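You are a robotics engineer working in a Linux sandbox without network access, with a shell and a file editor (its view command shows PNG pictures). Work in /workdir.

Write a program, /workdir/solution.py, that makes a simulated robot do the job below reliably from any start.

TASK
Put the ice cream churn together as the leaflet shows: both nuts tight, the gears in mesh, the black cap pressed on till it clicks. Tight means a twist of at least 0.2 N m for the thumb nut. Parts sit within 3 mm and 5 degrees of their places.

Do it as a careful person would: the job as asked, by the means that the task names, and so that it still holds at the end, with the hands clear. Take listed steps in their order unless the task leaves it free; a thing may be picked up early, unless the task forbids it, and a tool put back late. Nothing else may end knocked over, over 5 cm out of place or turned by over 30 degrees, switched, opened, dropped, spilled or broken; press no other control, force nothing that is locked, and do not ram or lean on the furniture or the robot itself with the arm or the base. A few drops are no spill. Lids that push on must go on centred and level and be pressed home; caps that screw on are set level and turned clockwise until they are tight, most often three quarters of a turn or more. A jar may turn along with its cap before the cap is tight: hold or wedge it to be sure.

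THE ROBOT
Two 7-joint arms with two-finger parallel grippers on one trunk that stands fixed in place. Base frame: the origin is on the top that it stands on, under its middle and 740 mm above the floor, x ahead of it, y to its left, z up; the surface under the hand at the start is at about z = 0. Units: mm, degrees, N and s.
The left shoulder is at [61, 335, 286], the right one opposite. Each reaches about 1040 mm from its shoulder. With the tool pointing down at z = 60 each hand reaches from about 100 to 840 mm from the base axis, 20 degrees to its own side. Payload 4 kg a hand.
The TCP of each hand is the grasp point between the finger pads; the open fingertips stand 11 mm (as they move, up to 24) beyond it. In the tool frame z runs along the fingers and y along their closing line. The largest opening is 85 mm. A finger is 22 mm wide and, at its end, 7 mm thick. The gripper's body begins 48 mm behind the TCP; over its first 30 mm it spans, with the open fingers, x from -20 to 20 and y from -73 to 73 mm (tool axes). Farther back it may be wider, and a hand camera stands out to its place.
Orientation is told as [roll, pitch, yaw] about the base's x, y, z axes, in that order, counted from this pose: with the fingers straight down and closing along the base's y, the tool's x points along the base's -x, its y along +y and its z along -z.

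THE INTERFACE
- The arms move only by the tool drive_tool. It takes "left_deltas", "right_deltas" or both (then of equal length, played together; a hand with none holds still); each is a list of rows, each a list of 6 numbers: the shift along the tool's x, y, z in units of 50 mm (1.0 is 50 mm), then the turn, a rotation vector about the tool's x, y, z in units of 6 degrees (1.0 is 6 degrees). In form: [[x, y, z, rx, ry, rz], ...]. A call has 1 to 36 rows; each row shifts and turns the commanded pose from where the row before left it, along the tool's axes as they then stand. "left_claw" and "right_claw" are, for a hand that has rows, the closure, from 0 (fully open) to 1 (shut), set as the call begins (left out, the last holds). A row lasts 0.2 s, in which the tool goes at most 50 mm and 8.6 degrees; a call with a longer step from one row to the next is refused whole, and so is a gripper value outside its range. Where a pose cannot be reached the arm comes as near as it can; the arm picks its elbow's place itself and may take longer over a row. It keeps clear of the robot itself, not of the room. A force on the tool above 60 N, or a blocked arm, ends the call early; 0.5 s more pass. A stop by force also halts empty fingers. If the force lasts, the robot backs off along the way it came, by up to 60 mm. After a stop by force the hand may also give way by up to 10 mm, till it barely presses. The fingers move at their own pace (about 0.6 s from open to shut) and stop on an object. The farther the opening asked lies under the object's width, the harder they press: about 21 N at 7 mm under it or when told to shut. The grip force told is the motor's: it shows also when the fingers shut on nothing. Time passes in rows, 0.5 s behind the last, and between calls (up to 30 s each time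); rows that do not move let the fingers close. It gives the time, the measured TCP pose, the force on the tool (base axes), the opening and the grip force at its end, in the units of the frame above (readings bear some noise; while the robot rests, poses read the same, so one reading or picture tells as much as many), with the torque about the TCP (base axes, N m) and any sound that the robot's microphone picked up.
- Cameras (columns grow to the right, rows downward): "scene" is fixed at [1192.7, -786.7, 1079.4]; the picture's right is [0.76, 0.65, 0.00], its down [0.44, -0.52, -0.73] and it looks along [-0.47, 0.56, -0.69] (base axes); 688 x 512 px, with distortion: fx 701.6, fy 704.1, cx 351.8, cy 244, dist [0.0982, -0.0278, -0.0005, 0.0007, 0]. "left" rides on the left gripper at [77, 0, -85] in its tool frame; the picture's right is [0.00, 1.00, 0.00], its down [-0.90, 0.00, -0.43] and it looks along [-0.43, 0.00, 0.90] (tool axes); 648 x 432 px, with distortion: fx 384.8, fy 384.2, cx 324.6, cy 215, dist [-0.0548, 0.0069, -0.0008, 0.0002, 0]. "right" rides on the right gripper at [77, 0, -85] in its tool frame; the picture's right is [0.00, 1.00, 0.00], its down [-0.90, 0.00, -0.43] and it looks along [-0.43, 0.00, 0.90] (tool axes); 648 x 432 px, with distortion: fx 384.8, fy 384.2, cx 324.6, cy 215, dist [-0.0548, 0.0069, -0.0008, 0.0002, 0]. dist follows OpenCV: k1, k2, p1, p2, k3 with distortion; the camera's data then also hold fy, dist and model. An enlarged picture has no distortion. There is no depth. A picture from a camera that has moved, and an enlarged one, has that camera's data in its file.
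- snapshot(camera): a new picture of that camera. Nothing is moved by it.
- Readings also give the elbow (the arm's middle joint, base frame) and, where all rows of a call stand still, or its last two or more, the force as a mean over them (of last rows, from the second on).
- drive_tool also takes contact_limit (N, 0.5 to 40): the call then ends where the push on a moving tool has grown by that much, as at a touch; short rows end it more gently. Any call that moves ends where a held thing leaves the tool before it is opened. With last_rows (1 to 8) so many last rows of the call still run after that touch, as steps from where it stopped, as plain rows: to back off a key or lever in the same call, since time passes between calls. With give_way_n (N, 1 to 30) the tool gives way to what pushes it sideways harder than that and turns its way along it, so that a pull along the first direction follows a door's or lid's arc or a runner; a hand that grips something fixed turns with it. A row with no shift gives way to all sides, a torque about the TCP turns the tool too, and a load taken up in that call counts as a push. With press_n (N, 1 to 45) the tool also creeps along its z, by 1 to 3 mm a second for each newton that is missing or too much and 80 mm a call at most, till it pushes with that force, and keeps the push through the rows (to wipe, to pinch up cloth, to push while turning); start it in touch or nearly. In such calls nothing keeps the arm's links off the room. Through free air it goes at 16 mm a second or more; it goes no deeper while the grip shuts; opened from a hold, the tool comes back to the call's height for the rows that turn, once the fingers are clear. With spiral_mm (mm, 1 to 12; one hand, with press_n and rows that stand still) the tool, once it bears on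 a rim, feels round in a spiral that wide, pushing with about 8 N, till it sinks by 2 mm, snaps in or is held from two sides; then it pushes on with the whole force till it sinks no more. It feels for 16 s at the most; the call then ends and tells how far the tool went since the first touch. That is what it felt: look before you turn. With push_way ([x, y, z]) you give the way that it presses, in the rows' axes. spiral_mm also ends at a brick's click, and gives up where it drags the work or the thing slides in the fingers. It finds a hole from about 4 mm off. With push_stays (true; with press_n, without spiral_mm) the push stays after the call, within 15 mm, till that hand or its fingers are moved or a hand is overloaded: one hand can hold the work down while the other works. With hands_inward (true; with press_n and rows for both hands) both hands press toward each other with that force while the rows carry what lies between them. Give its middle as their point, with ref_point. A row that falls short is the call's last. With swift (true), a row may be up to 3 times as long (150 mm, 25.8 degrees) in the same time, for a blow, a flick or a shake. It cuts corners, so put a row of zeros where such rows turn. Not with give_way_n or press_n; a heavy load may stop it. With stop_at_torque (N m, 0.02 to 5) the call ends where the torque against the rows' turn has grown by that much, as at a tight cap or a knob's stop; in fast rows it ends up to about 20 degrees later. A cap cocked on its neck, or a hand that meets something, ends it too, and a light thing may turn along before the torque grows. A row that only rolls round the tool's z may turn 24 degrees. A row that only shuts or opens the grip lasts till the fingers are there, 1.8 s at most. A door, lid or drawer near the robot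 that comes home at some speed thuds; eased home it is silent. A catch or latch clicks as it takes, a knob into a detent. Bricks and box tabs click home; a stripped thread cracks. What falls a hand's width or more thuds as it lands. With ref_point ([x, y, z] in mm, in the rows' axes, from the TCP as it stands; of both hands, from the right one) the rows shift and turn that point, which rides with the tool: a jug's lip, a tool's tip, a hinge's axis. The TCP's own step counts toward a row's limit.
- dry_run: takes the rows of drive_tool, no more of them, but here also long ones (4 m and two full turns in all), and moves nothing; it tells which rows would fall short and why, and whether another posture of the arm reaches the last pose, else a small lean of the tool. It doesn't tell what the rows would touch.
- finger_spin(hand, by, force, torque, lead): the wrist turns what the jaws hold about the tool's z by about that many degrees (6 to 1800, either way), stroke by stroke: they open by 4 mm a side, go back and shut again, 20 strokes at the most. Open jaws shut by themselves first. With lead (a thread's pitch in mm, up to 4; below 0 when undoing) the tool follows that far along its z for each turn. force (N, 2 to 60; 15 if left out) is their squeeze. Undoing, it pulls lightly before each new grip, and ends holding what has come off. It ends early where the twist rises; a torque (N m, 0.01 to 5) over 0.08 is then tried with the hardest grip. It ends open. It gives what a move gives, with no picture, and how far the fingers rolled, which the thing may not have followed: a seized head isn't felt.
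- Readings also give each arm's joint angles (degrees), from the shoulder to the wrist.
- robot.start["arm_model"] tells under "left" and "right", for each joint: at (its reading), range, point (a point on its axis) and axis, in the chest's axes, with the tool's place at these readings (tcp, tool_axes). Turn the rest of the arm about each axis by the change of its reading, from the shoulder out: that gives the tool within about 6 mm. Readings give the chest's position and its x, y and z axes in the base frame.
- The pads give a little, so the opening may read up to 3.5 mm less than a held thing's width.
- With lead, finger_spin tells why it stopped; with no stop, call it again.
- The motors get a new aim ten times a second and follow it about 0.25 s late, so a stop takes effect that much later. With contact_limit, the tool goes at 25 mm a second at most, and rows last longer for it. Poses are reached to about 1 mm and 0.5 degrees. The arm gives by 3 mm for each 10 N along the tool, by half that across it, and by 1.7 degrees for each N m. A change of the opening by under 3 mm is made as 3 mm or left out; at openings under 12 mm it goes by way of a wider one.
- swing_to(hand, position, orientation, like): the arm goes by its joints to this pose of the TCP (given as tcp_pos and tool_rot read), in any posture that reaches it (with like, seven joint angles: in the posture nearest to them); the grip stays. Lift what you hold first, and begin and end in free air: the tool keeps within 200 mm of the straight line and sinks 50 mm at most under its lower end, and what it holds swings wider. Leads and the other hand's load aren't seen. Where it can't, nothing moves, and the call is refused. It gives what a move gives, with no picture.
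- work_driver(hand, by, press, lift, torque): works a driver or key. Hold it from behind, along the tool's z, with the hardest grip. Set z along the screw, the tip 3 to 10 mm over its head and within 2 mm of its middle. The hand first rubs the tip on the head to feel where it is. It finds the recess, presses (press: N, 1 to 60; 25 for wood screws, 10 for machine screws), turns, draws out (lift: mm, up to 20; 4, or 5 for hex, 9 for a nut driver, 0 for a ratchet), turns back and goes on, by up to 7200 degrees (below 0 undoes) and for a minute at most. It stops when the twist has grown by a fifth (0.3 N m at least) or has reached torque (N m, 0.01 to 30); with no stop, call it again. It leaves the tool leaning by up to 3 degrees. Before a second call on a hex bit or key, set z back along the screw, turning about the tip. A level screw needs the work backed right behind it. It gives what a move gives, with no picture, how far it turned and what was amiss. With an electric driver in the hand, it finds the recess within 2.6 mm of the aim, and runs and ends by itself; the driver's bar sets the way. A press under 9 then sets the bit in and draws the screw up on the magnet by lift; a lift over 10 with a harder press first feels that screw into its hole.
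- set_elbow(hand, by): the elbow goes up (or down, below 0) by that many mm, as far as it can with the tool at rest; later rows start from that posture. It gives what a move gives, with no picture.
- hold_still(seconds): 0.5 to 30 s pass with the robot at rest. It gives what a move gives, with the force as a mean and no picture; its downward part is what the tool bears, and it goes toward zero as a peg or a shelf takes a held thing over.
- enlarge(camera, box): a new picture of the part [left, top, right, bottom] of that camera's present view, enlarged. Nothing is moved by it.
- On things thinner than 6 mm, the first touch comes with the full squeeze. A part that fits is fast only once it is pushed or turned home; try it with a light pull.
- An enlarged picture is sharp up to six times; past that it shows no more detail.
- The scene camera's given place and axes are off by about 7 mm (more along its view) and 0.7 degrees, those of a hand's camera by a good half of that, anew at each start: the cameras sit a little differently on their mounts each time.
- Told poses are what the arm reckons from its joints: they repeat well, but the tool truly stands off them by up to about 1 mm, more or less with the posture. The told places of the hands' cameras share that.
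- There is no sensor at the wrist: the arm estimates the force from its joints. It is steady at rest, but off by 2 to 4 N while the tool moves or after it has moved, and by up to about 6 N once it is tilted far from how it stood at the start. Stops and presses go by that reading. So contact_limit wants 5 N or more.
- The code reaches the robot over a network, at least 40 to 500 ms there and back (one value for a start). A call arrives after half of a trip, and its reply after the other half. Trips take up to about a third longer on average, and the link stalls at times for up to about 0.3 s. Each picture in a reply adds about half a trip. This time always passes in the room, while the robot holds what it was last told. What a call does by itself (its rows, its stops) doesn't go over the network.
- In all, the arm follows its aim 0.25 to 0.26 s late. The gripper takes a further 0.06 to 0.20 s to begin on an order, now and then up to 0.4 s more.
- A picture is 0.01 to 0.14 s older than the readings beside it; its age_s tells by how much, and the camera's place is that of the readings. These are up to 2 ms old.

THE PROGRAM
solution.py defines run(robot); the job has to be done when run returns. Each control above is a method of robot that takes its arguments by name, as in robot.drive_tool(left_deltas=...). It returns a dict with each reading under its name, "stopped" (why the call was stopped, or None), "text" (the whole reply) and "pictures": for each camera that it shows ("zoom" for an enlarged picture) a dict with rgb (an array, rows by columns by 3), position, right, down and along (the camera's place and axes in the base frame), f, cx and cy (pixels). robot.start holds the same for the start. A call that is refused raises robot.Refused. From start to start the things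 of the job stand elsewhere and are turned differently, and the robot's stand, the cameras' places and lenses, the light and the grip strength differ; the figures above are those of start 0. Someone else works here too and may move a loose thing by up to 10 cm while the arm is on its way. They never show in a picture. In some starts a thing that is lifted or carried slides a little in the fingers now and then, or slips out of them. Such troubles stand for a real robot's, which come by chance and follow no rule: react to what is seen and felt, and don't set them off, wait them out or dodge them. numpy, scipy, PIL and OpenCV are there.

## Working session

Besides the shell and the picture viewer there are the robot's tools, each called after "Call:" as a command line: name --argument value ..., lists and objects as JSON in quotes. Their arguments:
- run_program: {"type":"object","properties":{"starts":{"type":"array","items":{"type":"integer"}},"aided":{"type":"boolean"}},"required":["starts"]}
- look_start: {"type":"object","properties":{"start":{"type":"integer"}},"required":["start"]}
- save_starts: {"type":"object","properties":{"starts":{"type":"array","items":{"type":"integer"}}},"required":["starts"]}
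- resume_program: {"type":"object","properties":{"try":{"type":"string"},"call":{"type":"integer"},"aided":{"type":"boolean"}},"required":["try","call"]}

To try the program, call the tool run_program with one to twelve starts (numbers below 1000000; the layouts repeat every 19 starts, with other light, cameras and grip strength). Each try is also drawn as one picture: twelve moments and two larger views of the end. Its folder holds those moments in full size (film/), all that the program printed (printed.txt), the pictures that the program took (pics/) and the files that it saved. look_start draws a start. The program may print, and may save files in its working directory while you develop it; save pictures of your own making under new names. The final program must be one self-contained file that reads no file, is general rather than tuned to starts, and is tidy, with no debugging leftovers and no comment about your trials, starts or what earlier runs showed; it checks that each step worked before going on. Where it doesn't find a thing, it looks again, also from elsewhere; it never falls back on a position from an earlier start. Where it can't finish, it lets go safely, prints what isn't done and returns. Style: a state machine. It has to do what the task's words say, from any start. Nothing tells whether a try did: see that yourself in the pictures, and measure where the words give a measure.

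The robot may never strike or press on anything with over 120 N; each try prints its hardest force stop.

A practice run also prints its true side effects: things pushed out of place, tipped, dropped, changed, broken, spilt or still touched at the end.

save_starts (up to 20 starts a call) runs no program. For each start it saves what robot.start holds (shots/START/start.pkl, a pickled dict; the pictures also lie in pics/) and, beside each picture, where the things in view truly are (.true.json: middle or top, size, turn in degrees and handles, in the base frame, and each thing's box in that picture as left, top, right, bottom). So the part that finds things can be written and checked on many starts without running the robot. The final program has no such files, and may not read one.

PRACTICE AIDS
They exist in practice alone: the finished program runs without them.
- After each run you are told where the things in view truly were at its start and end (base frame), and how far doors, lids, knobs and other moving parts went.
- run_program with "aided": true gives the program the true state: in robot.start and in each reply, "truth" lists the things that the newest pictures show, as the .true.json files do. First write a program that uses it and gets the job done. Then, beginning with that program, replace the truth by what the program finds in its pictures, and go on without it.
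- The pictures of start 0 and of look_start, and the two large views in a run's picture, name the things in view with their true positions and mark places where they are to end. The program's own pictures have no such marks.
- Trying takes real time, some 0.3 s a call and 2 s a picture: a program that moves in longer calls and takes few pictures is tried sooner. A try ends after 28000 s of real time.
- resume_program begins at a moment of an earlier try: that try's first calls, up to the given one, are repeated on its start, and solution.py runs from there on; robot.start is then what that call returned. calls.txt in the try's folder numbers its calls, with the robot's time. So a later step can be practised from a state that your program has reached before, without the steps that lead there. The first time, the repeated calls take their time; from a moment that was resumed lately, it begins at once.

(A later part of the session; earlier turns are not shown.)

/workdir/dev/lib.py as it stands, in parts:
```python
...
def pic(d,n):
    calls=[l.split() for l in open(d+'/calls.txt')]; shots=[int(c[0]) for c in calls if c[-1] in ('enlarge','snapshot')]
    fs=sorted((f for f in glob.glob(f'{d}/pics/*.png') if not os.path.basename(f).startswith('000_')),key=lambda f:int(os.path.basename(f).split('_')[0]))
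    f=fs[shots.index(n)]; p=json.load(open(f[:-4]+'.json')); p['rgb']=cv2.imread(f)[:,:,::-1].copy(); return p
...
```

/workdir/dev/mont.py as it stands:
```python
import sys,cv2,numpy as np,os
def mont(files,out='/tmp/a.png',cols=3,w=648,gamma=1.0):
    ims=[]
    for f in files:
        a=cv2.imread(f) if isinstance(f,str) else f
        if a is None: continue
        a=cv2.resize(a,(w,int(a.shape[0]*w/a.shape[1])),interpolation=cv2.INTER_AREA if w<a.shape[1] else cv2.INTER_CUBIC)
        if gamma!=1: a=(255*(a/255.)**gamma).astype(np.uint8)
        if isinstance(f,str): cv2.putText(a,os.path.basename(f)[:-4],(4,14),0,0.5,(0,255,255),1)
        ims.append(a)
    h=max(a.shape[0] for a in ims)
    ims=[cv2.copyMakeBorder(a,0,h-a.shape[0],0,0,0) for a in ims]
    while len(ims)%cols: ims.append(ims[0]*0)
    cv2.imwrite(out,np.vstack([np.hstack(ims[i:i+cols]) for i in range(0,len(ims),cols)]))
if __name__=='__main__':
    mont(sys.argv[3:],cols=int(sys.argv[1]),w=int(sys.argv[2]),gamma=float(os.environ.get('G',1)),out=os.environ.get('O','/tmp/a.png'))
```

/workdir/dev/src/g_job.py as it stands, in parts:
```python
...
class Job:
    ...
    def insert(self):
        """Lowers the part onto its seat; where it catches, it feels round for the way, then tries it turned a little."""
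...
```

Call:
run_program --starts '[100,101,102,103,104,105,106,107,108,109,110,111]' --aided true

```text
start 100: the program ran to its end; ended at 719 s after 159 calls; force stops 0; side effects: none; picture: runs/013_start100/film.png
truly, at the start (base frame, mm): steel canister middle [452.0, -389.0, 63.0], turned -57.0 degrees; freezer block middle [605.0, -105.0, 64.0], turned -90.0 degrees; freezer block middle [605.0, -193.0, 64.0], turned 90.0 degrees; freezer block middle [465.0, -115.0, 64.0], turned 90.0 degrees; freezer block middle [465.0, -183.0, 64.0], turned -90.0 degrees; churn paddle middle [445.0, 310.0, 94.0], turned 90.0 degrees; white canister lid middle [636.0, -318.0, 25.0], turned 48.0 degrees; red bridge middle [530.0, 221.0, 36.0], turned 0.0 degrees; small gear middle [453.0, 454.0, 17.0], turned -34.0 degrees; crank gear middle [578.0, 317.0, 31.0], turned -44.0 degrees; thumb nut middle [677.0, 211.0, 19.0], turned 119.0 degrees; thumb nut middle [394.0, 400.0, 19.0], turned 170.0 degrees; pin cap middle [676.0, 383.0, 20.0], turned 43.0 degrees; churn pail middle [500.0, 45.0, 95.0], turned 90.0 degrees; ice cream churn leaflet middle [197.0, 45.0, 133.0], turned 94.0 degrees; ice cream churn board middle [530.0, 45.0, 17.0], turned 90.0 degrees
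truly, at the end (base frame, mm): steel canister middle [574.0, -393.0, 42.0], turned -101.0 degrees; freezer block middle [605.0, -105.0, 64.0], turned -90.0 degrees; freezer block middle [605.0, -193.0, 64.0], turned 90.0 degrees; freezer block middle [465.0, -115.0, 64.0], turned 90.0 degrees; freezer block middle [465.0, -183.0, 64.0], turned -90.0 degrees; churn paddle middle [445.0, 310.0, 94.0], turned 90.0 degrees; white canister lid middle [636.0, -318.0, 25.0], turned 48.0 degrees; red bridge middle [530.0, 221.0, 36.0], turned 0.0 degrees; small gear middle [453.0, 455.0, 17.0], turned -34.0 degrees; crank gear middle [578.0, 317.0, 31.0], turned -44.0 degrees; thumb nut middle [677.0, 211.0, 19.0], turned 119.0 degrees; thumb nut middle [394.0, 400.0, 19.0], turned 170.0 degrees; pin cap middle [676.0, 383.0, 20.0], turned 43.0 degrees; churn pail middle [500.0, 45.0, 95.0], turned 90.0 degrees; ice cream churn board middle [530.0, 45.0, 17.0], turned 90.0 degrees; ice cream churn leaflet middle [197.0, 45.0, 133.0], turned 94.0 degrees
carry: forced drop
survey: not every part could be found
survey: not every part could be found
Not done: canister, freezer block, freezer block, freezer block, freezer block, paddle, lid, bridge, thumb nut, thumb nut, small gear, crank gear, black cap

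start 101: the program ran to its end; ended at 890 s after 378 calls; force stops 0; side effects: none; picture: runs/013_start101/film.png
truly, at the start (base frame, mm): steel canister middle [385.0, -375.0, 69.0], turned -175.0 degrees; freezer block middle [555.0, -155.0, 64.0], turned -90.0 degrees; freezer block middle [555.0, -243.0, 64.0], turned 90.0 degrees; freezer block middle [415.0, -165.0, 64.0], turned 90.0 degrees; freezer block middle [375.0, -262.0, 64.0], turned -147.0 degrees; churn paddle middle [395.0, 260.0, 94.0], turned 90.0 degrees; white canister lid middle [622.0, -348.0, 25.0], turned 84.0 degrees; red bridge middle [480.0, 171.0, 36.0], turned 0.0 degrees; small gear middle [625.0, 289.0, 22.0], turned -171.0 degrees; crank gear middle [550.0, 270.0, 31.0], turned 90.0 degrees; thumb nut middle [384.0, 355.0, 19.0], turned 89.0 degrees; thumb nut middle [534.0, 409.0, 12.0], turned -175.0 degrees; pin cap middle [483.0, 351.0, 20.0], turned 71.0 degrees; churn pail middle [450.0, -5.0, 95.0], turned 90.0 degrees; ice cream churn leaflet middle [207.0, 64.0, 133.0], turned 92.0 degrees; ice cream churn board middle [480.0, -5.0, 17.0], turned 90.0 degrees
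truly, at the end (base frame, mm): steel canister middle [450.0, -6.0, 79.0], turned -113.0 degrees; freezer block middle [491.0, -45.0, 74.0], turned -45.0 degrees; freezer block middle [489.0, 34.0, 74.0], turned 45.0 degrees; freezer block middle [409.0, 34.0, 74.0], turned 135.0 degrees; freezer block middle [410.0, -43.0, 74.0], turned -135.0 degrees; churn paddle middle [437.0, 262.0, 30.0], turned 97.0 degrees; white canister lid middle [622.0, -348.0, 25.0], turned 84.0 degrees; red bridge middle [480.0, 171.0, 36.0], turned 0.0 degrees; small gear middle [625.0, 289.0, 22.0], turned -171.0 degrees; crank gear middle [550.0, 270.0, 31.0], turned 90.0 degrees; thumb nut middle [384.0, 355.0, 19.0], turned 89.0 degrees; thumb nut middle [534.0, 409.0, 12.0], turned -175.0 degrees; pin cap middle [483.0, 351.0, 20.0], turned 71.0 degrees; ice cream churn leaflet middle [207.0, 64.0, 133.0], turned 92.0 degrees; churn pail middle [450.0, -5.0, 95.0], turned 90.0 degrees; ice cream churn board middle [480.0, -5.0, 17.0], turned 90.0 degrees
carry: forced drop
carry: forced drop
carry: forced drop
grasp: the fingers didn't close on the paddle as they should
grasp: the fingers didn't close on the paddle as they should
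grasp: the fingers didn't close on the paddle as they should
grasp: the fingers didn't close on the paddle as they should
grasp: the fingers didn't close on the paddle as they should
grasp: the fingers didn't close on the paddle as they should
grasp: the fingers didn't close on the paddle as they should
grasp: the fingers didn't close on the paddle as they should
Not done: paddle, lid, bridge, thumb nut, thumb nut, small gear, crank gear, black cap

start 102: the program ran to its end; ended at 1949 s after 562 calls; force stops 0; side effects: none; picture: runs/013_start102/film.png
truly, at the start (base frame, mm): steel canister middle [478.0, -265.0, 69.0], turned -144.0 degrees; freezer block middle [685.0, -36.0, 64.0], turned 155.0 degrees; freezer block middle [655.0, -143.0, 64.0], turned 90.0 degrees; freezer block middle [500.0, -51.0, 64.0], turned -95.0 degrees; freezer block middle [444.0, -162.0, 64.0], turned -80.0 degrees; churn paddle middle [495.0, 360.0, 94.0], turned 90.0 degrees; white canister lid middle [721.0, -295.0, 21.0], turned 28.0 degrees; red bridge middle [580.0, 271.0, 36.0], turned 0.0 degrees; small gear middle [724.0, 353.0, 22.0], turned -176.0 degrees; crank gear middle [435.0, 440.0, 31.0], turned -84.0 degrees; thumb nut middle [677.0, 162.0, 19.0], turned 91.0 degrees; thumb nut middle [585.0, 342.0, 19.0], turned -44.0 degrees; pin cap middle [708.0, 266.0, 20.0], turned 22.0 degrees; ice cream churn leaflet middle [247.0, 89.0, 133.0], turned 86.0 degrees; churn pail middle [550.0, 95.0, 95.0], turned 90.0 degrees; ice cream churn board middle [580.0, 95.0, 17.0], turned 90.0 degrees
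truly, at the end (base frame, mm): steel canister middle [550.0, 96.0, 79.0], turned -128.0 degrees; freezer block middle [592.0, 133.0, 74.0], turned 44.0 degrees; freezer block middle [512.0, 136.0, 74.0], turned 135.0 degrees; freezer block middle [510.0, 56.0, 74.0], turned -135.0 degrees; freezer block middle [366.0, -136.0, 19.0], turned 74.0 degrees; churn paddle middle [550.0, 96.0, 108.0], turned -90.0 degrees; white canister lid middle [550.0, 96.0, 143.0], turned 82.0 degrees; red bridge middle [530.0, 96.0, 176.0], turned 90.0 degrees; small gear middle [550.0, 95.0, 181.0], turned 93.0 degrees; crank gear middle [508.0, 96.0, 191.0], turned -129.0 degrees; thumb nut middle [551.0, 183.0, 178.0], turned 64.0 degrees; thumb nut middle [549.0, 7.0, 178.0], turned -100.0 degrees; pin cap middle [508.0, 96.0, 190.0], turned 56.0 degrees; yellow t-shirt middle [272.0, -509.0, 33.0], its own corners (two of the hem, then the upper outer ends) [[287.0, -465.0, 1.0], [291.0, -520.0, 1.0], [291.0, -608.0, 1.0], [220.0, -464.0, 1.0]], the middle of its top edge [270.0, -539.0, 57.0], 19% lying open
carry: forced drop
carry: forced drop
approach: the left arm can't reach
approach: the left arm can't reach
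approach: the left arm can't reach
approach: the left arm can't reach
approach: the left arm can't reach
approach: the left arm can't reach
approach: the left arm can't reach
approach: the left arm can't reach
approach: the left arm can't reach
carry: forced drop
grasp: the fingers didn't close on the paddle as they should
carry: forced drop
carry: forced drop
approach: the small gear isn't where it was
carry: forced drop
carry: forced drop
The churn is put together.

start 103: the program ran to its end; ended at 2053 s after 667 calls; force stops 0; side effects: ices block2 was dropped, not set down; ices paddle was dropped, not set down; ices wheel was dropped, not set down; picture: runs/013_start103/film.png
truly, at the start (base frame, mm): steel canister middle [528.0, -348.0, 69.0], turned 161.0 degrees; freezer block middle [655.0, -105.0, 64.0], turned -90.0 degrees; freezer block middle [638.0, -192.0, 64.0], turned -159.0 degrees; freezer block middle [515.0, -115.0, 64.0], turned 90.0 degrees; freezer block middle [513.0, -196.0, 64.0], turned -90.0 degrees; churn paddle middle [495.0, 310.0, 94.0], turned 90.0 degrees; white canister lid middle [671.0, -338.0, 25.0], turned 78.0 degrees; red bridge middle [580.0, 221.0, 36.0], turned 0.0 degrees; small gear middle [729.0, 207.0, 22.0], turned -32.0 degrees; crank gear middle [695.0, 325.0, 31.0], turned 145.0 degrees; thumb nut middle [703.0, 419.0, 19.0], turned 96.0 degrees; thumb nut middle [547.0, 359.0, 19.0], turned 63.0 degrees; pin cap middle [479.0, 468.0, 9.0], turned -44.0 degrees; churn pail middle [550.0, 45.0, 95.0], turned 90.0 degrees; ice cream churn leaflet middle [259.0, -43.0, 133.0], turned 96.0 degrees; ice cream churn board middle [580.0, 45.0, 17.0], turned 90.0 degrees
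truly, at the end (base frame, mm): steel canister middle [551.0, 46.0, 79.0], turned -158.0 degrees; freezer block middle [588.0, 6.0, 74.0], turned -46.0 degrees; freezer block middle [512.0, 85.0, 74.0], turned 134.0 degrees; freezer block middle [591.0, 85.0, 74.0], turned 44.0 degrees; freezer block middle [510.0, 8.0, 74.0], turned -135.0 degrees; churn paddle middle [551.0, 46.0, 108.0], turned -121.0 degrees; white canister lid middle [550.0, 46.0, 143.0], turned 120.0 degrees; red bridge middle [529.0, 46.0, 176.0], turned 90.0 degrees; small gear middle [551.0, 46.0, 181.0], turned -124.0 degrees; crank gear middle [508.0, 46.0, 191.0], turned 67.0 degrees; thumb nut middle [549.0, -42.0, 178.0], turned 3.0 degrees; thumb nut middle [551.0, 134.0, 178.0], turned 18.0 degrees; pin cap middle [508.0, 46.0, 190.0], turned -148.0 degrees; yellow t-shirt middle [272.0, -559.0, 33.0], its own corners (two of the hem, then the upper outer ends) [[287.0, -515.0, 1.0], [291.0, -570.0, 1.0], [291.0, -658.0, 1.0], [220.0, -514.0, 1.0]], the middle of its top edge [270.0, -589.0, 57.0], 19% lying open
carry: forced drop
survey: not every part could be found
carry: forced drop
grasp: the freezer block slipped out of the fingers
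carry: forced drop
carry: forced drop
carry: the thumb nut slipped out of the fingers
carry: forced drop
carry: forced drop
The churn is put together.

start 104: the program ran to its end; ended at 2260 s after 699 calls; force stops 0; side effects: none; picture: runs/013_start104/film.png
truly, at the start (base frame, mm): steel canister middle [215.0, -211.0, 69.0], turned -48.0 degrees; freezer block middle [495.0, -148.0, 64.0], turned -135.0 degrees; freezer block middle [433.0, -211.0, 64.0], turned 45.0 degrees; freezer block middle [389.0, -57.0, 64.0], turned 45.0 degrees; freezer block middle [321.0, -88.0, 64.0], turned 36.0 degrees; churn paddle middle [675.0, 258.0, 94.0], turned 45.0 degrees; white canister lid middle [357.0, -320.0, 25.0], turned -108.0 degrees; red bridge middle [672.0, 135.0, 36.0], turned -45.0 degrees; small gear middle [498.0, 170.0, 22.0], turned 168.0 degrees; crank gear middle [817.0, 250.0, 31.0], turned 14.0 degrees; thumb nut middle [592.0, 253.0, 19.0], turned -31.0 degrees; thumb nut middle [712.0, 398.0, 12.0], turned 37.0 degrees; pin cap middle [698.0, 236.0, 20.0], turned -159.0 degrees; ice cream churn leaflet middle [379.0, 255.0, 133.0], turned 48.0 degrees; churn pail middle [527.0, 32.0, 95.0], turned 45.0 degrees; ice cream churn board middle [548.0, 11.0, 17.0], turned 45.0 degrees
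truly, at the end (base frame, mm): steel canister middle [528.0, 32.0, 79.0], turned -8.0 degrees; freezer block middle [471.0, 32.0, 74.0], turned -179.0 degrees; freezer block middle [526.0, -24.0, 74.0], turned -90.0 degrees; freezer block middle [583.0, 31.0, 74.0], turned 0.0 degrees; freezer block middle [528.0, 88.0, 74.0], turned 90.0 degrees; churn paddle middle [528.0, 32.0, 108.0], turned 15.0 degrees; white canister lid middle [528.0, 33.0, 143.0], turned -76.0 degrees; red bridge middle [512.0, 47.0, 176.0], turned 45.0 degrees; small gear middle [528.0, 33.0, 181.0], turned -166.0 degrees; crank gear middle [497.0, 62.0, 191.0], turned 11.0 degrees; thumb nut middle [589.0, 94.0, 178.0], turned -175.0 degrees; thumb nut middle [465.0, -30.0, 178.0], turned 32.0 degrees; pin cap middle [497.0, 62.0, 190.0], turned 75.0 degrees; ice cream churn leaflet middle [378.0, 255.0, 133.0], turned 48.0 degrees
carry: forced drop
carry: forced drop
grasp: the fingers met something on the way to the thumb nut
grasp: the fingers met something on the way to the thumb nut
grasp: the fingers met something on the way to the thumb nut
grasp: the fingers met something on the way to the thumb nut
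grasp: the thumb nut slipped out of the fingers
approach: the thumb nut isn't where it was
carry: forced drop
carry: forced drop
carry: the left arm can't reach
carry: the left arm can't reach
The churn is put together.

start 105: the program ran to its end; ended at 988 s after 384 calls; force stops 0; side effects: none; picture: runs/013_start105/film.png
truly, at the start (base frame, mm): steel canister middle [474.0, -334.0, 69.0], turned -60.0 degrees; freezer block middle [630.0, -111.0, 64.0], turned 83.0 degrees; freezer block middle [596.0, -219.0, 64.0], turned 92.0 degrees; freezer block middle [465.0, -115.0, 64.0], turned 90.0 degrees; freezer block middle [415.0, -194.0, 64.0], turned -104.0 degrees; churn paddle middle [445.0, 310.0, 94.0], turned 90.0 degrees; white canister lid middle [610.0, -313.0, 25.0], turned 86.0 degrees; red bridge middle [530.0, 221.0, 36.0], turned 0.0 degrees; small gear middle [349.0, 378.0, 12.0], turned 88.0 degrees; crank gear middle [554.0, 323.0, 31.0], turned -141.0 degrees; thumb nut middle [654.0, 68.0, 19.0], turned 66.0 degrees; thumb nut middle [636.0, 479.0, 8.0], turned -26.0 degrees; pin cap middle [679.0, 211.0, 20.0], turned 69.0 degrees; churn pail middle [500.0, 45.0, 95.0], turned 90.0 degrees; ice cream churn leaflet middle [247.0, 6.0, 133.0], turned 91.0 degrees; ice cream churn board middle [530.0, 45.0, 17.0], turned 90.0 degrees
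truly, at the end (base frame, mm): steel canister middle [500.0, 44.0, 79.0], turned -22.0 degrees; freezer block middle [541.0, 85.0, 74.0], turned 45.0 degrees; freezer block middle [540.0, 5.0, 74.0], turned -45.0 degrees; freezer block middle [461.0, 83.0, 74.0], turned 135.0 degrees; freezer block middle [460.0, 5.0, 74.0], turned -135.0 degrees; churn paddle middle [518.0, 298.0, 22.0], turned 94.0 degrees; white canister lid middle [610.0, -313.0, 25.0], turned 86.0 degrees; red bridge middle [530.0, 221.0, 36.0], turned 0.0 degrees; small gear middle [349.0, 378.0, 12.0], turned 88.0 degrees; crank gear middle [563.0, 325.0, 31.0], turned -136.0 degrees; thumb nut middle [654.0, 68.0, 19.0], turned 66.0 degrees; thumb nut middle [636.0, 479.0, 8.0], turned -26.0 degrees; pin cap middle [679.0, 211.0, 20.0], turned 69.0 degrees; churn pail middle [500.0, 45.0, 95.0], turned 90.0 degrees; ice cream churn board middle [530.0, 45.0, 17.0], turned 90.0 degrees; ice cream churn leaflet middle [245.0, 7.0, 133.0], turned 90.0 degrees
carry: forced drop
carry: forced drop
carry: forced drop
carry: forced drop
grasp: the fingers didn't close on the paddle as they should
grasp: the fingers didn't close on the paddle as they should
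grasp: the fingers didn't close on the paddle as they should
grasp: the fingers didn't close on the paddle as they should
grasp: the fingers didn't close on the paddle as they should
grasp: the fingers didn't close on the paddle as they should
grasp: the fingers didn't close on the paddle as they should
grasp: the fingers didn't close on the paddle as they should
Not done: paddle, lid, bridge, thumb nut, thumb nut, small gear, crank gear, black cap

start 106: the program ran to its end; ended at 1339 s after 440 calls; force stops 0; side effects: none; picture: runs/013_start106/film.png
truly, at the start (base frame, mm): steel canister middle [510.0, -420.0, 69.0], turned 1.0 degrees; freezer block middle [605.0, -205.0, 64.0], turned -90.0 degrees; freezer block middle [605.0, -293.0, 64.0], turned 90.0 degrees; freezer block middle [465.0, -215.0, 64.0], turned 90.0 degrees; freezer block middle [398.0, -329.0, 64.0], turned -45.0 degrees; churn paddle middle [445.0, 210.0, 94.0], turned 90.0 degrees; white canister lid middle [646.0, -402.0, 25.0], turned 63.0 degrees; red bridge middle [530.0, 121.0, 36.0], turned 0.0 degrees; small gear middle [665.0, 292.0, 22.0], turned 82.0 degrees; crank gear middle [430.0, 308.0, 31.0], turned 116.0 degrees; thumb nut middle [641.0, 20.0, 19.0], turned -112.0 degrees; thumb nut middle [481.0, 218.0, 19.0], turned -9.0 degrees; pin cap middle [387.0, 107.0, 20.0], turned 126.0 degrees; churn pail middle [500.0, -55.0, 95.0], turned 90.0 degrees; ice cream churn leaflet middle [217.0, -25.0, 133.0], turned 91.0 degrees; ice cream churn board middle [530.0, -55.0, 17.0], turned 90.0 degrees
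truly, at the end (base frame, mm): steel canister middle [499.0, -55.0, 79.0], turned 15.0 degrees; freezer block middle [460.0, -95.0, 74.0], turned -134.0 degrees; freezer block middle [461.0, -15.0, 74.0], turned 135.0 degrees; freezer block middle [510.0, -362.0, 30.0], turned -177.0 degrees; freezer block middle [540.0, -95.0, 74.0], turned -45.0 degrees; churn paddle middle [445.0, 210.0, 94.0], turned 90.0 degrees; white canister lid middle [646.0, -402.0, 25.0], turned 63.0 degrees; red bridge middle [530.0, 121.0, 36.0], turned 0.0 degrees; small gear middle [665.0, 292.0, 22.0], turned 82.0 degrees; crank gear middle [430.0, 308.0, 31.0], turned 116.0 degrees; thumb nut middle [641.0, 20.0, 19.0], turned -112.0 degrees; thumb nut middle [481.0, 218.0, 19.0], turned -9.0 degrees; pin cap middle [387.0, 107.0, 20.0], turned 126.0 degrees; churn pail middle [500.0, -55.0, 95.0], turned 90.0 degrees; ice cream churn board middle [530.0, -55.0, 17.0], turned 90.0 degrees; yellow t-shirt middle [222.0, -659.0, 33.0], its own corners (two of the hem, then the upper outer ends) [[237.0, -615.0, 1.0], [241.0, -670.0, 1.0], [241.0, -758.0, 1.0], [170.0, -614.0, 1.0]], the middle of its top edge [220.0, -689.0, 57.0], 19% lying open
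carry: the canister slipped out of the fingers
carry: forced drop
carry: forced drop
drag: no hand could take the freezer block as it lay
drag: no hand could take the freezer block as it lay
drag: no hand could take the freezer block as it lay
drag: no hand could take the freezer block as it lay
drag: no hand could take the freezer block as it lay
drag: no hand could take the freezer block as it lay
drag: no hand could take the freezer block as it lay
drag: no hand could take the freezer block as it lay
drag: no hand could take the freezer block as it lay
Not done: freezer block, paddle, lid, bridge, thumb nut, thumb nut, small gear, crank gear, black cap

start 107: the program ran to its end; ended at 1631 s after 559 calls; force stops 0; side effects: none; picture: runs/013_start107/film.png
truly, at the start (base frame, mm): steel canister middle [515.0, -331.0, 69.0], turned -29.0 degrees; freezer block middle [655.0, -105.0, 64.0], turned -90.0 degrees; freezer block middle [641.0, -197.0, 64.0], turned -103.0 degrees; freezer block middle [515.0, -115.0, 64.0], turned 90.0 degrees; freezer block middle [515.0, -183.0, 64.0], turned -90.0 degrees; churn paddle middle [495.0, 310.0, 94.0], turned 90.0 degrees; white canister lid middle [652.0, -331.0, 25.0], turned 126.0 degrees; red bridge middle [580.0, 221.0, 36.0], turned 0.0 degrees; small gear middle [700.0, 397.0, 22.0], turned -165.0 degrees; crank gear middle [581.0, 328.0, 31.0], turned -55.0 degrees; thumb nut middle [719.0, 347.0, 19.0], turned -146.0 degrees; thumb nut middle [535.0, 459.0, 12.0], turned -5.0 degrees; pin cap middle [468.0, 307.0, 20.0], turned -28.0 degrees; churn pail middle [550.0, 45.0, 95.0], turned 90.0 degrees; ice cream churn leaflet middle [290.0, 6.0, 133.0], turned 86.0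 degrees; ice cream churn board middle [580.0, 45.0, 17.0], turned 90.0 degrees
truly, at the end (base frame, mm): steel canister middle [550.0, 45.0, 79.0], turned 29.0 degrees; freezer block middle [591.0, 85.0, 74.0], turned 44.0 degrees; freezer block middle [509.0, 5.0, 74.0], turned -135.0 degrees; freezer block middle [511.0, 86.0, 74.0], turned 135.0 degrees; freezer block middle [590.0, 5.0, 74.0], turned -45.0 degrees; churn paddle middle [550.0, 45.0, 108.0], turned 59.0 degrees; white canister lid middle [551.0, 45.0, 143.0], turned 164.0 degrees; red bridge middle [528.0, 45.0, 176.0], turned 90.0 degrees; small gear middle [549.0, 46.0, 181.0], turned 150.0 degrees; crank gear middle [507.0, 46.0, 191.0], turned -66.0 degrees; thumb nut middle [549.0, -43.0, 178.0], turned 155.0 degrees; thumb nut middle [550.0, 133.0, 178.0], turned -28.0 degrees; pin cap middle [507.0, 46.0, 190.0], turned 5.0 degrees; yellow t-shirt middle [272.0, -559.0, 33.0], its own corners (two of the hem, then the upper outer ends) [[287.0, -515.0, 1.0], [291.0, -570.0, 1.0], [291.0, -658.0, 1.0], [220.0, -514.0, 1.0]], the middle of its top edge [270.0, -589.0, 57.0], 19% lying open
carry: forced drop
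carry: forced drop
carry: forced drop
carry: forced drop
carry: forced drop
carry: forced drop
approach: the black cap isn't where it was
The churn is put together.

start 108: the program ran to its end; ended at 1771 s after 550 calls; force stops 0; side effects: none; picture: runs/013_start108/film.png
truly, at the start (base frame, mm): steel canister middle [245.0, -241.0, 69.0], turned -106.0 degrees; freezer block middle [492.0, -178.0, 64.0], turned -118.0 degrees; freezer block middle [433.0, -211.0, 64.0], turned 45.0 degrees; freezer block middle [374.0, -47.0, 64.0], turned -137.0 degrees; freezer block middle [341.0, -105.0, 64.0], turned -135.0 degrees; churn paddle middle [675.0, 258.0, 94.0], turned 45.0 degrees; white canister lid middle [374.0, -334.0, 25.0], turned 113.0 degrees; red bridge middle [672.0, 135.0, 36.0], turned -45.0 degrees; small gear middle [817.0, 89.0, 22.0], turned 78.0 degrees; crank gear middle [901.0, 161.0, 31.0], turned 106.0 degrees; thumb nut middle [704.0, 392.0, 10.0], turned -61.0 degrees; thumb nut middle [760.0, 315.0, 19.0], turned 132.0 degrees; pin cap middle [665.0, 293.0, 20.0], turned 132.0 degrees; ice cream churn leaflet middle [396.0, 292.0, 133.0], turned 49.0 degrees; churn pail middle [527.0, 32.0, 95.0], turned 45.0 degrees; ice cream churn board middle [548.0, 11.0, 17.0], turned 45.0 degrees
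truly, at the end (base frame, mm): steel canister middle [528.0, 33.0, 79.0], turned -61.0 degrees; freezer block middle [470.0, 32.0, 74.0], turned 180.0 degrees; freezer block middle [528.0, 87.0, 74.0], turned 90.0 degrees; freezer block middle [583.0, 31.0, 74.0], turned 0.0 degrees; freezer block middle [527.0, -25.0, 74.0], turned -90.0 degrees; white canister lid middle [527.0, 33.0, 143.0], turned 158.0 degrees; red bridge middle [513.0, 47.0, 176.0], turned 45.0 degrees; small gear middle [528.0, 32.0, 181.0], turned 15.0 degrees; crank gear middle [498.0, 63.0, 191.0], turned 128.0 degrees; thumb nut middle [465.0, -30.0, 178.0], turned -163.0 degrees; thumb nut middle [590.0, 94.0, 178.0], turned 94.0 degrees; pin cap middle [498.0, 62.0, 190.0], turned 115.0 degrees; ice cream churn leaflet middle [396.0, 292.0, 133.0], turned 49.0 degrees
approach: the canister has been moved
carry: forced drop
carry: forced drop
carry: forced drop
carry: forced drop
carry: forced drop
carry: forced drop
The churn is put together.

start 109: the program ran to its end; ended at 1647 s after 576 calls; force stops 0; side effects: none; picture: runs/013_start109/film.png
truly, at the start (base frame, mm): steel canister middle [686.0, -219.0, 69.0], turned 135.0 degrees; freezer block middle [643.0, 0.0, 64.0], turned -45.0 degrees; freezer block middle [665.0, -60.0, 64.0], turned -48.0 degrees; freezer block middle [504.0, -125.0, 64.0], turned 149.0 degrees; freezer block middle [557.0, -170.0, 64.0], turned -39.0 degrees; churn paddle middle [237.0, 180.0, 94.0], turned 135.0 degrees; white canister lid middle [780.0, -164.0, 25.0], turned 49.0 degrees; red bridge middle [360.0, 177.0, 36.0], turned 45.0 degrees; small gear middle [308.0, 327.0, 22.0], turned -43.0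 degrees; crank gear middle [305.0, 244.0, 31.0], turned -139.0 degrees; thumb nut middle [282.0, 399.0, 19.0], turned -42.0 degrees; thumb nut middle [239.0, 105.0, 19.0], turned 160.0 degrees; pin cap middle [192.0, 145.0, 20.0], turned -93.0 degrees; ice cream churn leaflet middle [251.0, -154.0, 133.0], turned 144.0 degrees; churn pail middle [463.0, 32.0, 95.0], turned 135.0 degrees; ice cream churn board middle [484.0, 53.0, 17.0], turned 135.0 degrees
truly, at the end (base frame, mm): steel canister middle [462.0, 32.0, 79.0], turned 165.0 degrees; freezer block middle [464.0, 87.0, 74.0], turned 90.0 degrees; freezer block middle [520.0, 33.0, 74.0], turned 0.0 degrees; freezer block middle [407.0, 32.0, 74.0], turned -180.0 degrees; freezer block middle [463.0, -24.0, 74.0], turned -90.0 degrees; churn paddle middle [463.0, 32.0, 108.0], turned 60.0 degrees; white canister lid middle [463.0, 32.0, 143.0], turned 38.0 degrees; red bridge middle [448.0, 18.0, 176.0], turned 134.0 degrees; small gear middle [464.0, 32.0, 181.0], turned -122.0 degrees; crank gear middle [433.0, 2.0, 191.0], turned -173.0 degrees; thumb nut middle [525.0, -31.0, 178.0], turned -133.0 degrees; thumb nut middle [401.0, 94.0, 178.0], turned 124.0 degrees; pin cap middle [433.0, 3.0, 190.0], turned -58.0 degrees
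carry: forced drop
carry: forced drop
carry: forced drop
carry: forced drop
carry: forced drop
approach: the small gear isn't where it was
carry: forced drop
The churn is put together.

start 110: the program ran to its end; ended at 1067 s after 336 calls; force stops 0; side effects: none; picture: runs/013_start110/film.png
truly, at the start (base frame, mm): steel canister middle [231.0, -209.0, 69.0], turned 164.0 degrees; freezer block middle [495.0, -148.0, 64.0], turned -135.0 degrees; freezer block middle [433.0, -211.0, 64.0], turned 45.0 degrees; freezer block middle [389.0, -57.0, 64.0], turned 45.0 degrees; freezer block middle [273.0, -94.0, 64.0], turned 18.0 degrees; churn paddle middle [675.0, 258.0, 94.0], turned 45.0 degrees; white canister lid middle [349.0, -368.0, 21.0], turned 63.0 degrees; red bridge middle [672.0, 135.0, 36.0], turned -45.0 degrees; small gear middle [832.0, 337.0, 12.0], turned -49.0 degrees; crank gear middle [716.0, 207.0, 31.0], turned 134.0 degrees; thumb nut middle [712.0, -6.0, 19.0], turned -26.0 degrees; thumb nut middle [606.0, 258.0, 19.0], turned -148.0 degrees; pin cap middle [716.0, 367.0, 20.0], turned -132.0 degrees; churn pail middle [527.0, 32.0, 95.0], turned 45.0 degrees; ice cream churn board middle [548.0, 11.0, 17.0], turned 45.0 degrees
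truly, at the end (base frame, mm): steel canister middle [528.0, 33.0, 79.0], turned -105.0 degrees; freezer block middle [471.0, 33.0, 74.0], turned -178.0 degrees; freezer block middle [528.0, 88.0, 74.0], turned 90.0 degrees; freezer block middle [584.0, 33.0, 74.0], turned 2.0 degrees; freezer block middle [529.0, -24.0, 74.0], turned -90.0 degrees; churn paddle middle [364.0, -177.0, 15.0], turned -6.0 degrees; white canister lid middle [349.0, -368.0, 21.0], turned 63.0 degrees; red bridge middle [672.0, 135.0, 36.0], turned -45.0 degrees; small gear middle [832.0, 337.0, 12.0], turned -49.0 degrees; crank gear middle [725.0, 195.0, 31.0], turned 135.0 degrees; thumb nut middle [712.0, -6.0, 19.0], turned -26.0 degrees; thumb nut middle [604.0, 257.0, 19.0], turned -150.0 degrees; pin cap middle [716.0, 367.0, 20.0], turned -132.0 degrees; ice cream churn leaflet middle [355.0, 275.0, 133.0], turned 60.0 degrees; churn pail middle [527.0, 32.0, 95.0], turned 45.0 degrees
carry: forced drop
carry: the freezer block slipped out of the fingers
carry: forced drop
survey: not every part could be found
survey: not every part could be found
Not done: paddle, lid, bridge, thumb nut, thumb nut, small gear, crank gear, black cap

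start 111: the program ran to its end; ended at 1045 s after 414 calls; force stops 0; side effects: none; picture: runs/013_start111/film.png
truly, at the start (base frame, mm): steel canister middle [452.0, -345.0, 69.0], turned -136.0 degrees; freezer block middle [621.0, -156.0, 64.0], turned -93.0 degrees; freezer block middle [605.0, -243.0, 64.0], turned 90.0 degrees; freezer block middle [465.0, -165.0, 64.0], turned 90.0 degrees; freezer block middle [410.0, -233.0, 64.0], turned 106.0 degrees; churn paddle middle [445.0, 260.0, 94.0], turned 90.0 degrees; white canister lid middle [620.0, -389.0, 25.0], turned 5.0 degrees; red bridge middle [530.0, 171.0, 36.0], turned 0.0 degrees; small gear middle [519.0, 286.0, 22.0], turned 82.0 degrees; crank gear middle [689.0, 311.0, 29.0], turned 107.0 degrees; thumb nut middle [667.0, 431.0, 8.0], turned 24.0 degrees; thumb nut middle [400.0, 298.0, 19.0], turned -70.0 degrees; pin cap middle [580.0, 249.0, 20.0], turned 4.0 degrees; ice cream churn leaflet middle [220.0, -25.0, 133.0], turned 83.0 degrees; churn pail middle [500.0, -5.0, 95.0], turned 90.0 degrees; ice cream churn board middle [530.0, -5.0, 17.0], turned 90.0 degrees
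truly, at the end (base frame, mm): steel canister middle [499.0, -6.0, 79.0], turned -90.0 degrees; freezer block middle [539.0, -44.0, 74.0], turned -44.0 degrees; freezer block middle [460.0, -43.0, 74.0], turned -135.0 degrees; freezer block middle [539.0, 35.0, 74.0], turned 44.0 degrees; freezer block middle [460.0, 35.0, 74.0], turned 135.0 degrees; churn paddle middle [407.0, 247.0, 23.0], turned 126.0 degrees; white canister lid middle [620.0, -389.0, 25.0], turned 5.0 degrees; red bridge middle [530.0, 171.0, 36.0], turned 0.0 degrees; small gear middle [519.0, 286.0, 22.0], turned 82.0 degrees; crank gear middle [689.0, 311.0, 29.0], turned 107.0 degrees; thumb nut middle [667.0, 431.0, 8.0], turned 24.0 degrees; thumb nut middle [396.0, 301.0, 19.0], turned -77.0 degrees; pin cap middle [580.0, 249.0, 20.0], turned 4.0 degrees; churn pail middle [500.0, -5.0, 95.0], turned 90.0 degrees; ice cream churn board middle [530.0, -5.0, 17.0], turned 90.0 degrees; yellow t-shirt middle [222.0, -609.0, 33.0], its own corners (two of the hem, then the upper outer ends) [[237.0, -565.0, 1.0], [241.0, -620.0, 1.0], [241.0, -708.0, 1.0], [170.0, -564.0, 1.0]], the middle of its top edge [220.0, -639.0, 57.0], 19% lying open
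carry: forced drop
carry: forced drop
carry: forced drop
carry: forced drop
grasp: the fingers didn't close on the paddle as they should
grasp: the fingers didn't close on the paddle as they should
grasp: the fingers didn't close on the paddle as they should
grasp: the fingers didn't close on the paddle as they should
grasp: the fingers didn't close on the paddle as they should
grasp: the fingers didn't close on the paddle as they should
grasp: the fingers didn't close on the paddle as they should
grasp: the fingers didn't close on the paddle as they should
Not done: paddle, lid, bridge, thumb nut, thumb nut, small gear, crank gear, black cap
```

```bash
cd /workdir/dev; python3 lv.py 013:100 55 120 r | grep -v "pail" | cut -c1-200 | head -50; python3 - <<'EOF'
import sys; sys.path.insert(0,'/workdir/dev')
from lib import *
d='/workdir/runs/013_start100'
calls=[l.split() for l in open(d+'/calls.txt')]; shots=[int(c[0]) for c in calls if c[-1] in ('enlarge','snapshot') and int(c[0])>60][:6]
print(shots); mont([pic(d,n)['rgb'][:,:,::-1].copy() for n in shots],cols=3,w=560)
EOF
```

```text
55 161s {n13 contact_limit: 6.0} [412.8 -395.6 120.4] [0.9 -10.0 85.5] [-0.2 -1.1 1.0] 27.2 
57 164s DROP canister rise 50 tilt 7
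59 168s {n1 claw 0.77} [412.8 -395.8 205.5] [-6.1 -12.1 86.4] [0.1 -1.3 -1.3] 20.0 {heard: thud}
60 169s TROUBLE carry forced drop
61 172s TRUTH [(steel canister [574.0 -393.0 42.0] -101.0 90)]
61 172s STATE survey canister
68 188s RECOG canister [438. -128. 116.] match 0.25 len 176 merit -139 (457.5 -105.5 9.2 yaw -0.5 tilt 15.4)
68 188s RECOG canister [438. 136. 116.] match 0.20 len 134 merit -191 (471.5 144.0 29.8 yaw -1.2 tilt 12.9)
68 188s RECOG canister [438. -32. 116.] match 0.29 len 209 merit -103 (469.4 -5.2 30.7 yaw 2.2 tilt 11.3)
68 188s RECOG 017_68_recog_canister [438. -128. 116.] match 0.60 len 290 merit 175 (489.8 -148.5 43.4 yaw -91.8 tilt 91.6)
72 200s RECOG canister [432.35 -146.69 41.88] match 0.12 len 152 merit -512 (446.1 -141.2 30.4 yaw 0.6 tilt 12.5)
72 200s RECOG 018_72_recog_canister [438. 136. 116.] match 0.56 len 371 merit 198 (487.5 117.5 64.4 yaw -90.1 tilt 90.8)
76 209s RECOG canister [429.96 117.62 63.6] match 0.20 len 183 merit -251 (489.7 129.8 69.2 yaw -88.3 tilt 91.8)
76 209s RECOG 019_76_recog_canister [438. -32. 116.] match 0.64 len 332 merit 222 (491.1 -63.3 57.3 yaw -90.1 tilt 94.5)
80 217s RECOG canister [433.76 -63.17 52.79] match 0.08 len 104 merit -592 (446.3 -62.1 -6.9 yaw 1.2 tilt 0.5)
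83 224s RECOG canister [486. -144. 116.] match 0.18 len 259 merit -460 (452.8 -139.9 6.8 yaw -1.9 tilt 9.4)
83 224s RECOG canister [430. 136. 116.] match 0.20 len 132 merit -193 (471.3 144.0 29.8 yaw -1.1 tilt 12.8)
83 224s RECOG canister [438. -128. 116.] match 0.17 len 244 merit -463 (455.8 -141.4 5.6 yaw -1.4 tilt 8.0)
83 224s RECOG canister [486. -144. 116.] match 0.18 len 106 merit -177 (452.6 -217.1 44.4 yaw 179.2 tilt 93.5)
83 224s RECOG canister [430. 136. 116.] match 0.56 len 371 merit 198 (487.5 117.6 64.3 yaw -90.1 tilt 90.8)
87 234s RECOG canister [429.96 117.65 63.54] match 0.21 len 134 merit -168 (494.9 127.9 41.9 yaw -89.8 tilt 90.2)
87 234s RECOG canister [438. -128. 116.] match 0.42 len 308 merit 52 (489.9 -143.5 42.6 yaw -91.5 tilt 91.5)
90 244s RECOG canister [478. -144. 116.] match 0.17 len 351 merit -654 (456.4 -161.1 4.5 yaw -2.6 tilt 15.8)
90 244s RECOG canister [430. -128. 116.] match 0.16 len 310 merit -694 (459.1 -139.0 6.7 yaw -1.1 tilt 9.9)
90 244s RECOG canister [446. -32. 116.] match 0.14 len 232 merit -643 (474.6 6.2 8.0 yaw -1.2 tilt 15.0)
90 244s RECOG canister [478. -144. 116.] match 0.24 len 248 merit -230 (527.5 -148.8 43.8 yaw -75.7 tilt 92.8)
90 244s RECOG canister [430. -128. 116.] match 0.43 len 609 merit 117 (488.2 -142.6 65.9 yaw -92.3 tilt 92.0)
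90 244s RECOG canister [446. -32. 116.] match 0.41 len 611 merit 82 (489.3 -57.5 41.4 yaw -90.5 tilt 90.4)
92 256s RECOG canister [470. -144. 116.] match 0.17 len 362 merit -706 (452.8 -139.3 7.1 yaw -1.9 tilt 9.5)
92 256s RECOG canister [422. -128. 116.] match 0.16 len 305 merit -685 (448.0 -135.4 6.8 yaw 0.5 tilt 12.1)
92 256s RECOG canister [494. 152. 116.] match 0.12 len 197 merit -705 (508.5 167.7 30.1 yaw 1.8 tilt 13.0)
92 256s RECOG canister [470. -144. 116.] match 0.24 len 252 merit -227 (527.7 -149.5 43.8 yaw -76.1 tilt 92.7)
92 256s RECOG canister [422. -128. 116.] match 0.39 len 534 merit 34 (489.3 -141.9 64.9 yaw -88.3 tilt 90.3)
92 256s RECOG canister [494. 152. 116.] match 0.17 len 225 merit -432 (471.9 88.4 33.2 yaw -167.0 tilt 50.0)
95 276s RECOG canister [470. -144. 116.] match 0.17 len 362 merit -706 (452.8 -139.3 7.1 yaw -1.9 tilt 9.5)
95 276s RECOG canister [486. 152. 116.] match 0.14 len 217 merit -571 (518.7 136.9 20.4 yaw 1.0 tilt 13.8)
95 276s RECOG canister [422. -128. 116.] match 0.16 len 305 merit -685 (448.0 -135.4 6.8 yaw 0.5 tilt 12.1)
95 276s RECOG canister [470. -144. 116.] match 0.24 len 252 merit -227 (527.7 -149.5 43.8 yaw -76.1 tilt 92.7)
95 276s RECOG canister [486. 152. 116.] match 0.26 len 344 merit -231 (533.9 159.7 44.8 yaw -92.6 tilt 93.0)
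95 276s RECOG canister [422. -128. 116.] match 0.39 len 534 merit 34 (489.3 -141.9 64.9 yaw -88.3 tilt 90.3)
98 296s RECOG canister [470. -136. 116.] match 0.16 len 328 merit -697 (453.5 -158.8 7.2 yaw -2.5 tilt 14.4)
98 296s RECOG canister [470. 144. 116.] match 0.13 len 234 merit -710 (485.1 126.0 30.8 yaw 0.7 tilt 15.9)
98 296s RECOG canister [422. -128. 116.] match 0.16 len 305 merit -685 (448.0 -135.4 6.8 yaw 0.5 tilt 12.1)
98 296s RECOG canister [470. -136. 116.] match 0.24 len 251 merit -228 (527.6 -149.3 43.8 yaw -75.9 tilt 92.7)
98 296s RECOG canister [470. 144. 116.] match 0.33 len 493 merit -103 (452.6 60.3 35.6 yaw 180.0 tilt 69.7)
98 296s RECOG canister [422. -128. 116.] match 0.39 len 534 merit 34 (489.3 -141.9 64.9 yaw -88.3 tilt 90.3)
100 314s RECOG canister [470. -136. 116.] match 0.16 len 328 merit -697 (453.5 -158.8 7.2 yaw -2.5 tilt 14.4)
100 314s RECOG canister [486. 152. 116.] match 0.15 len 220 merit -506 (510.0 129.9 6.4 yaw -1.5 tilt 9.8)
100 314s RECOG canister [422. -128. 116.] match 0.16 len 305 merit -685 (448.0 -135.4 6.8 yaw 0.5 tilt 12.1)
100 314s RECOG canister [470. -136. 116.] match 0.24 len 251 merit -228 (527.6 -149.3 43.8 yaw -75.9 tilt 92.7)
[64, 68, 70, 72, 74, 76]
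```

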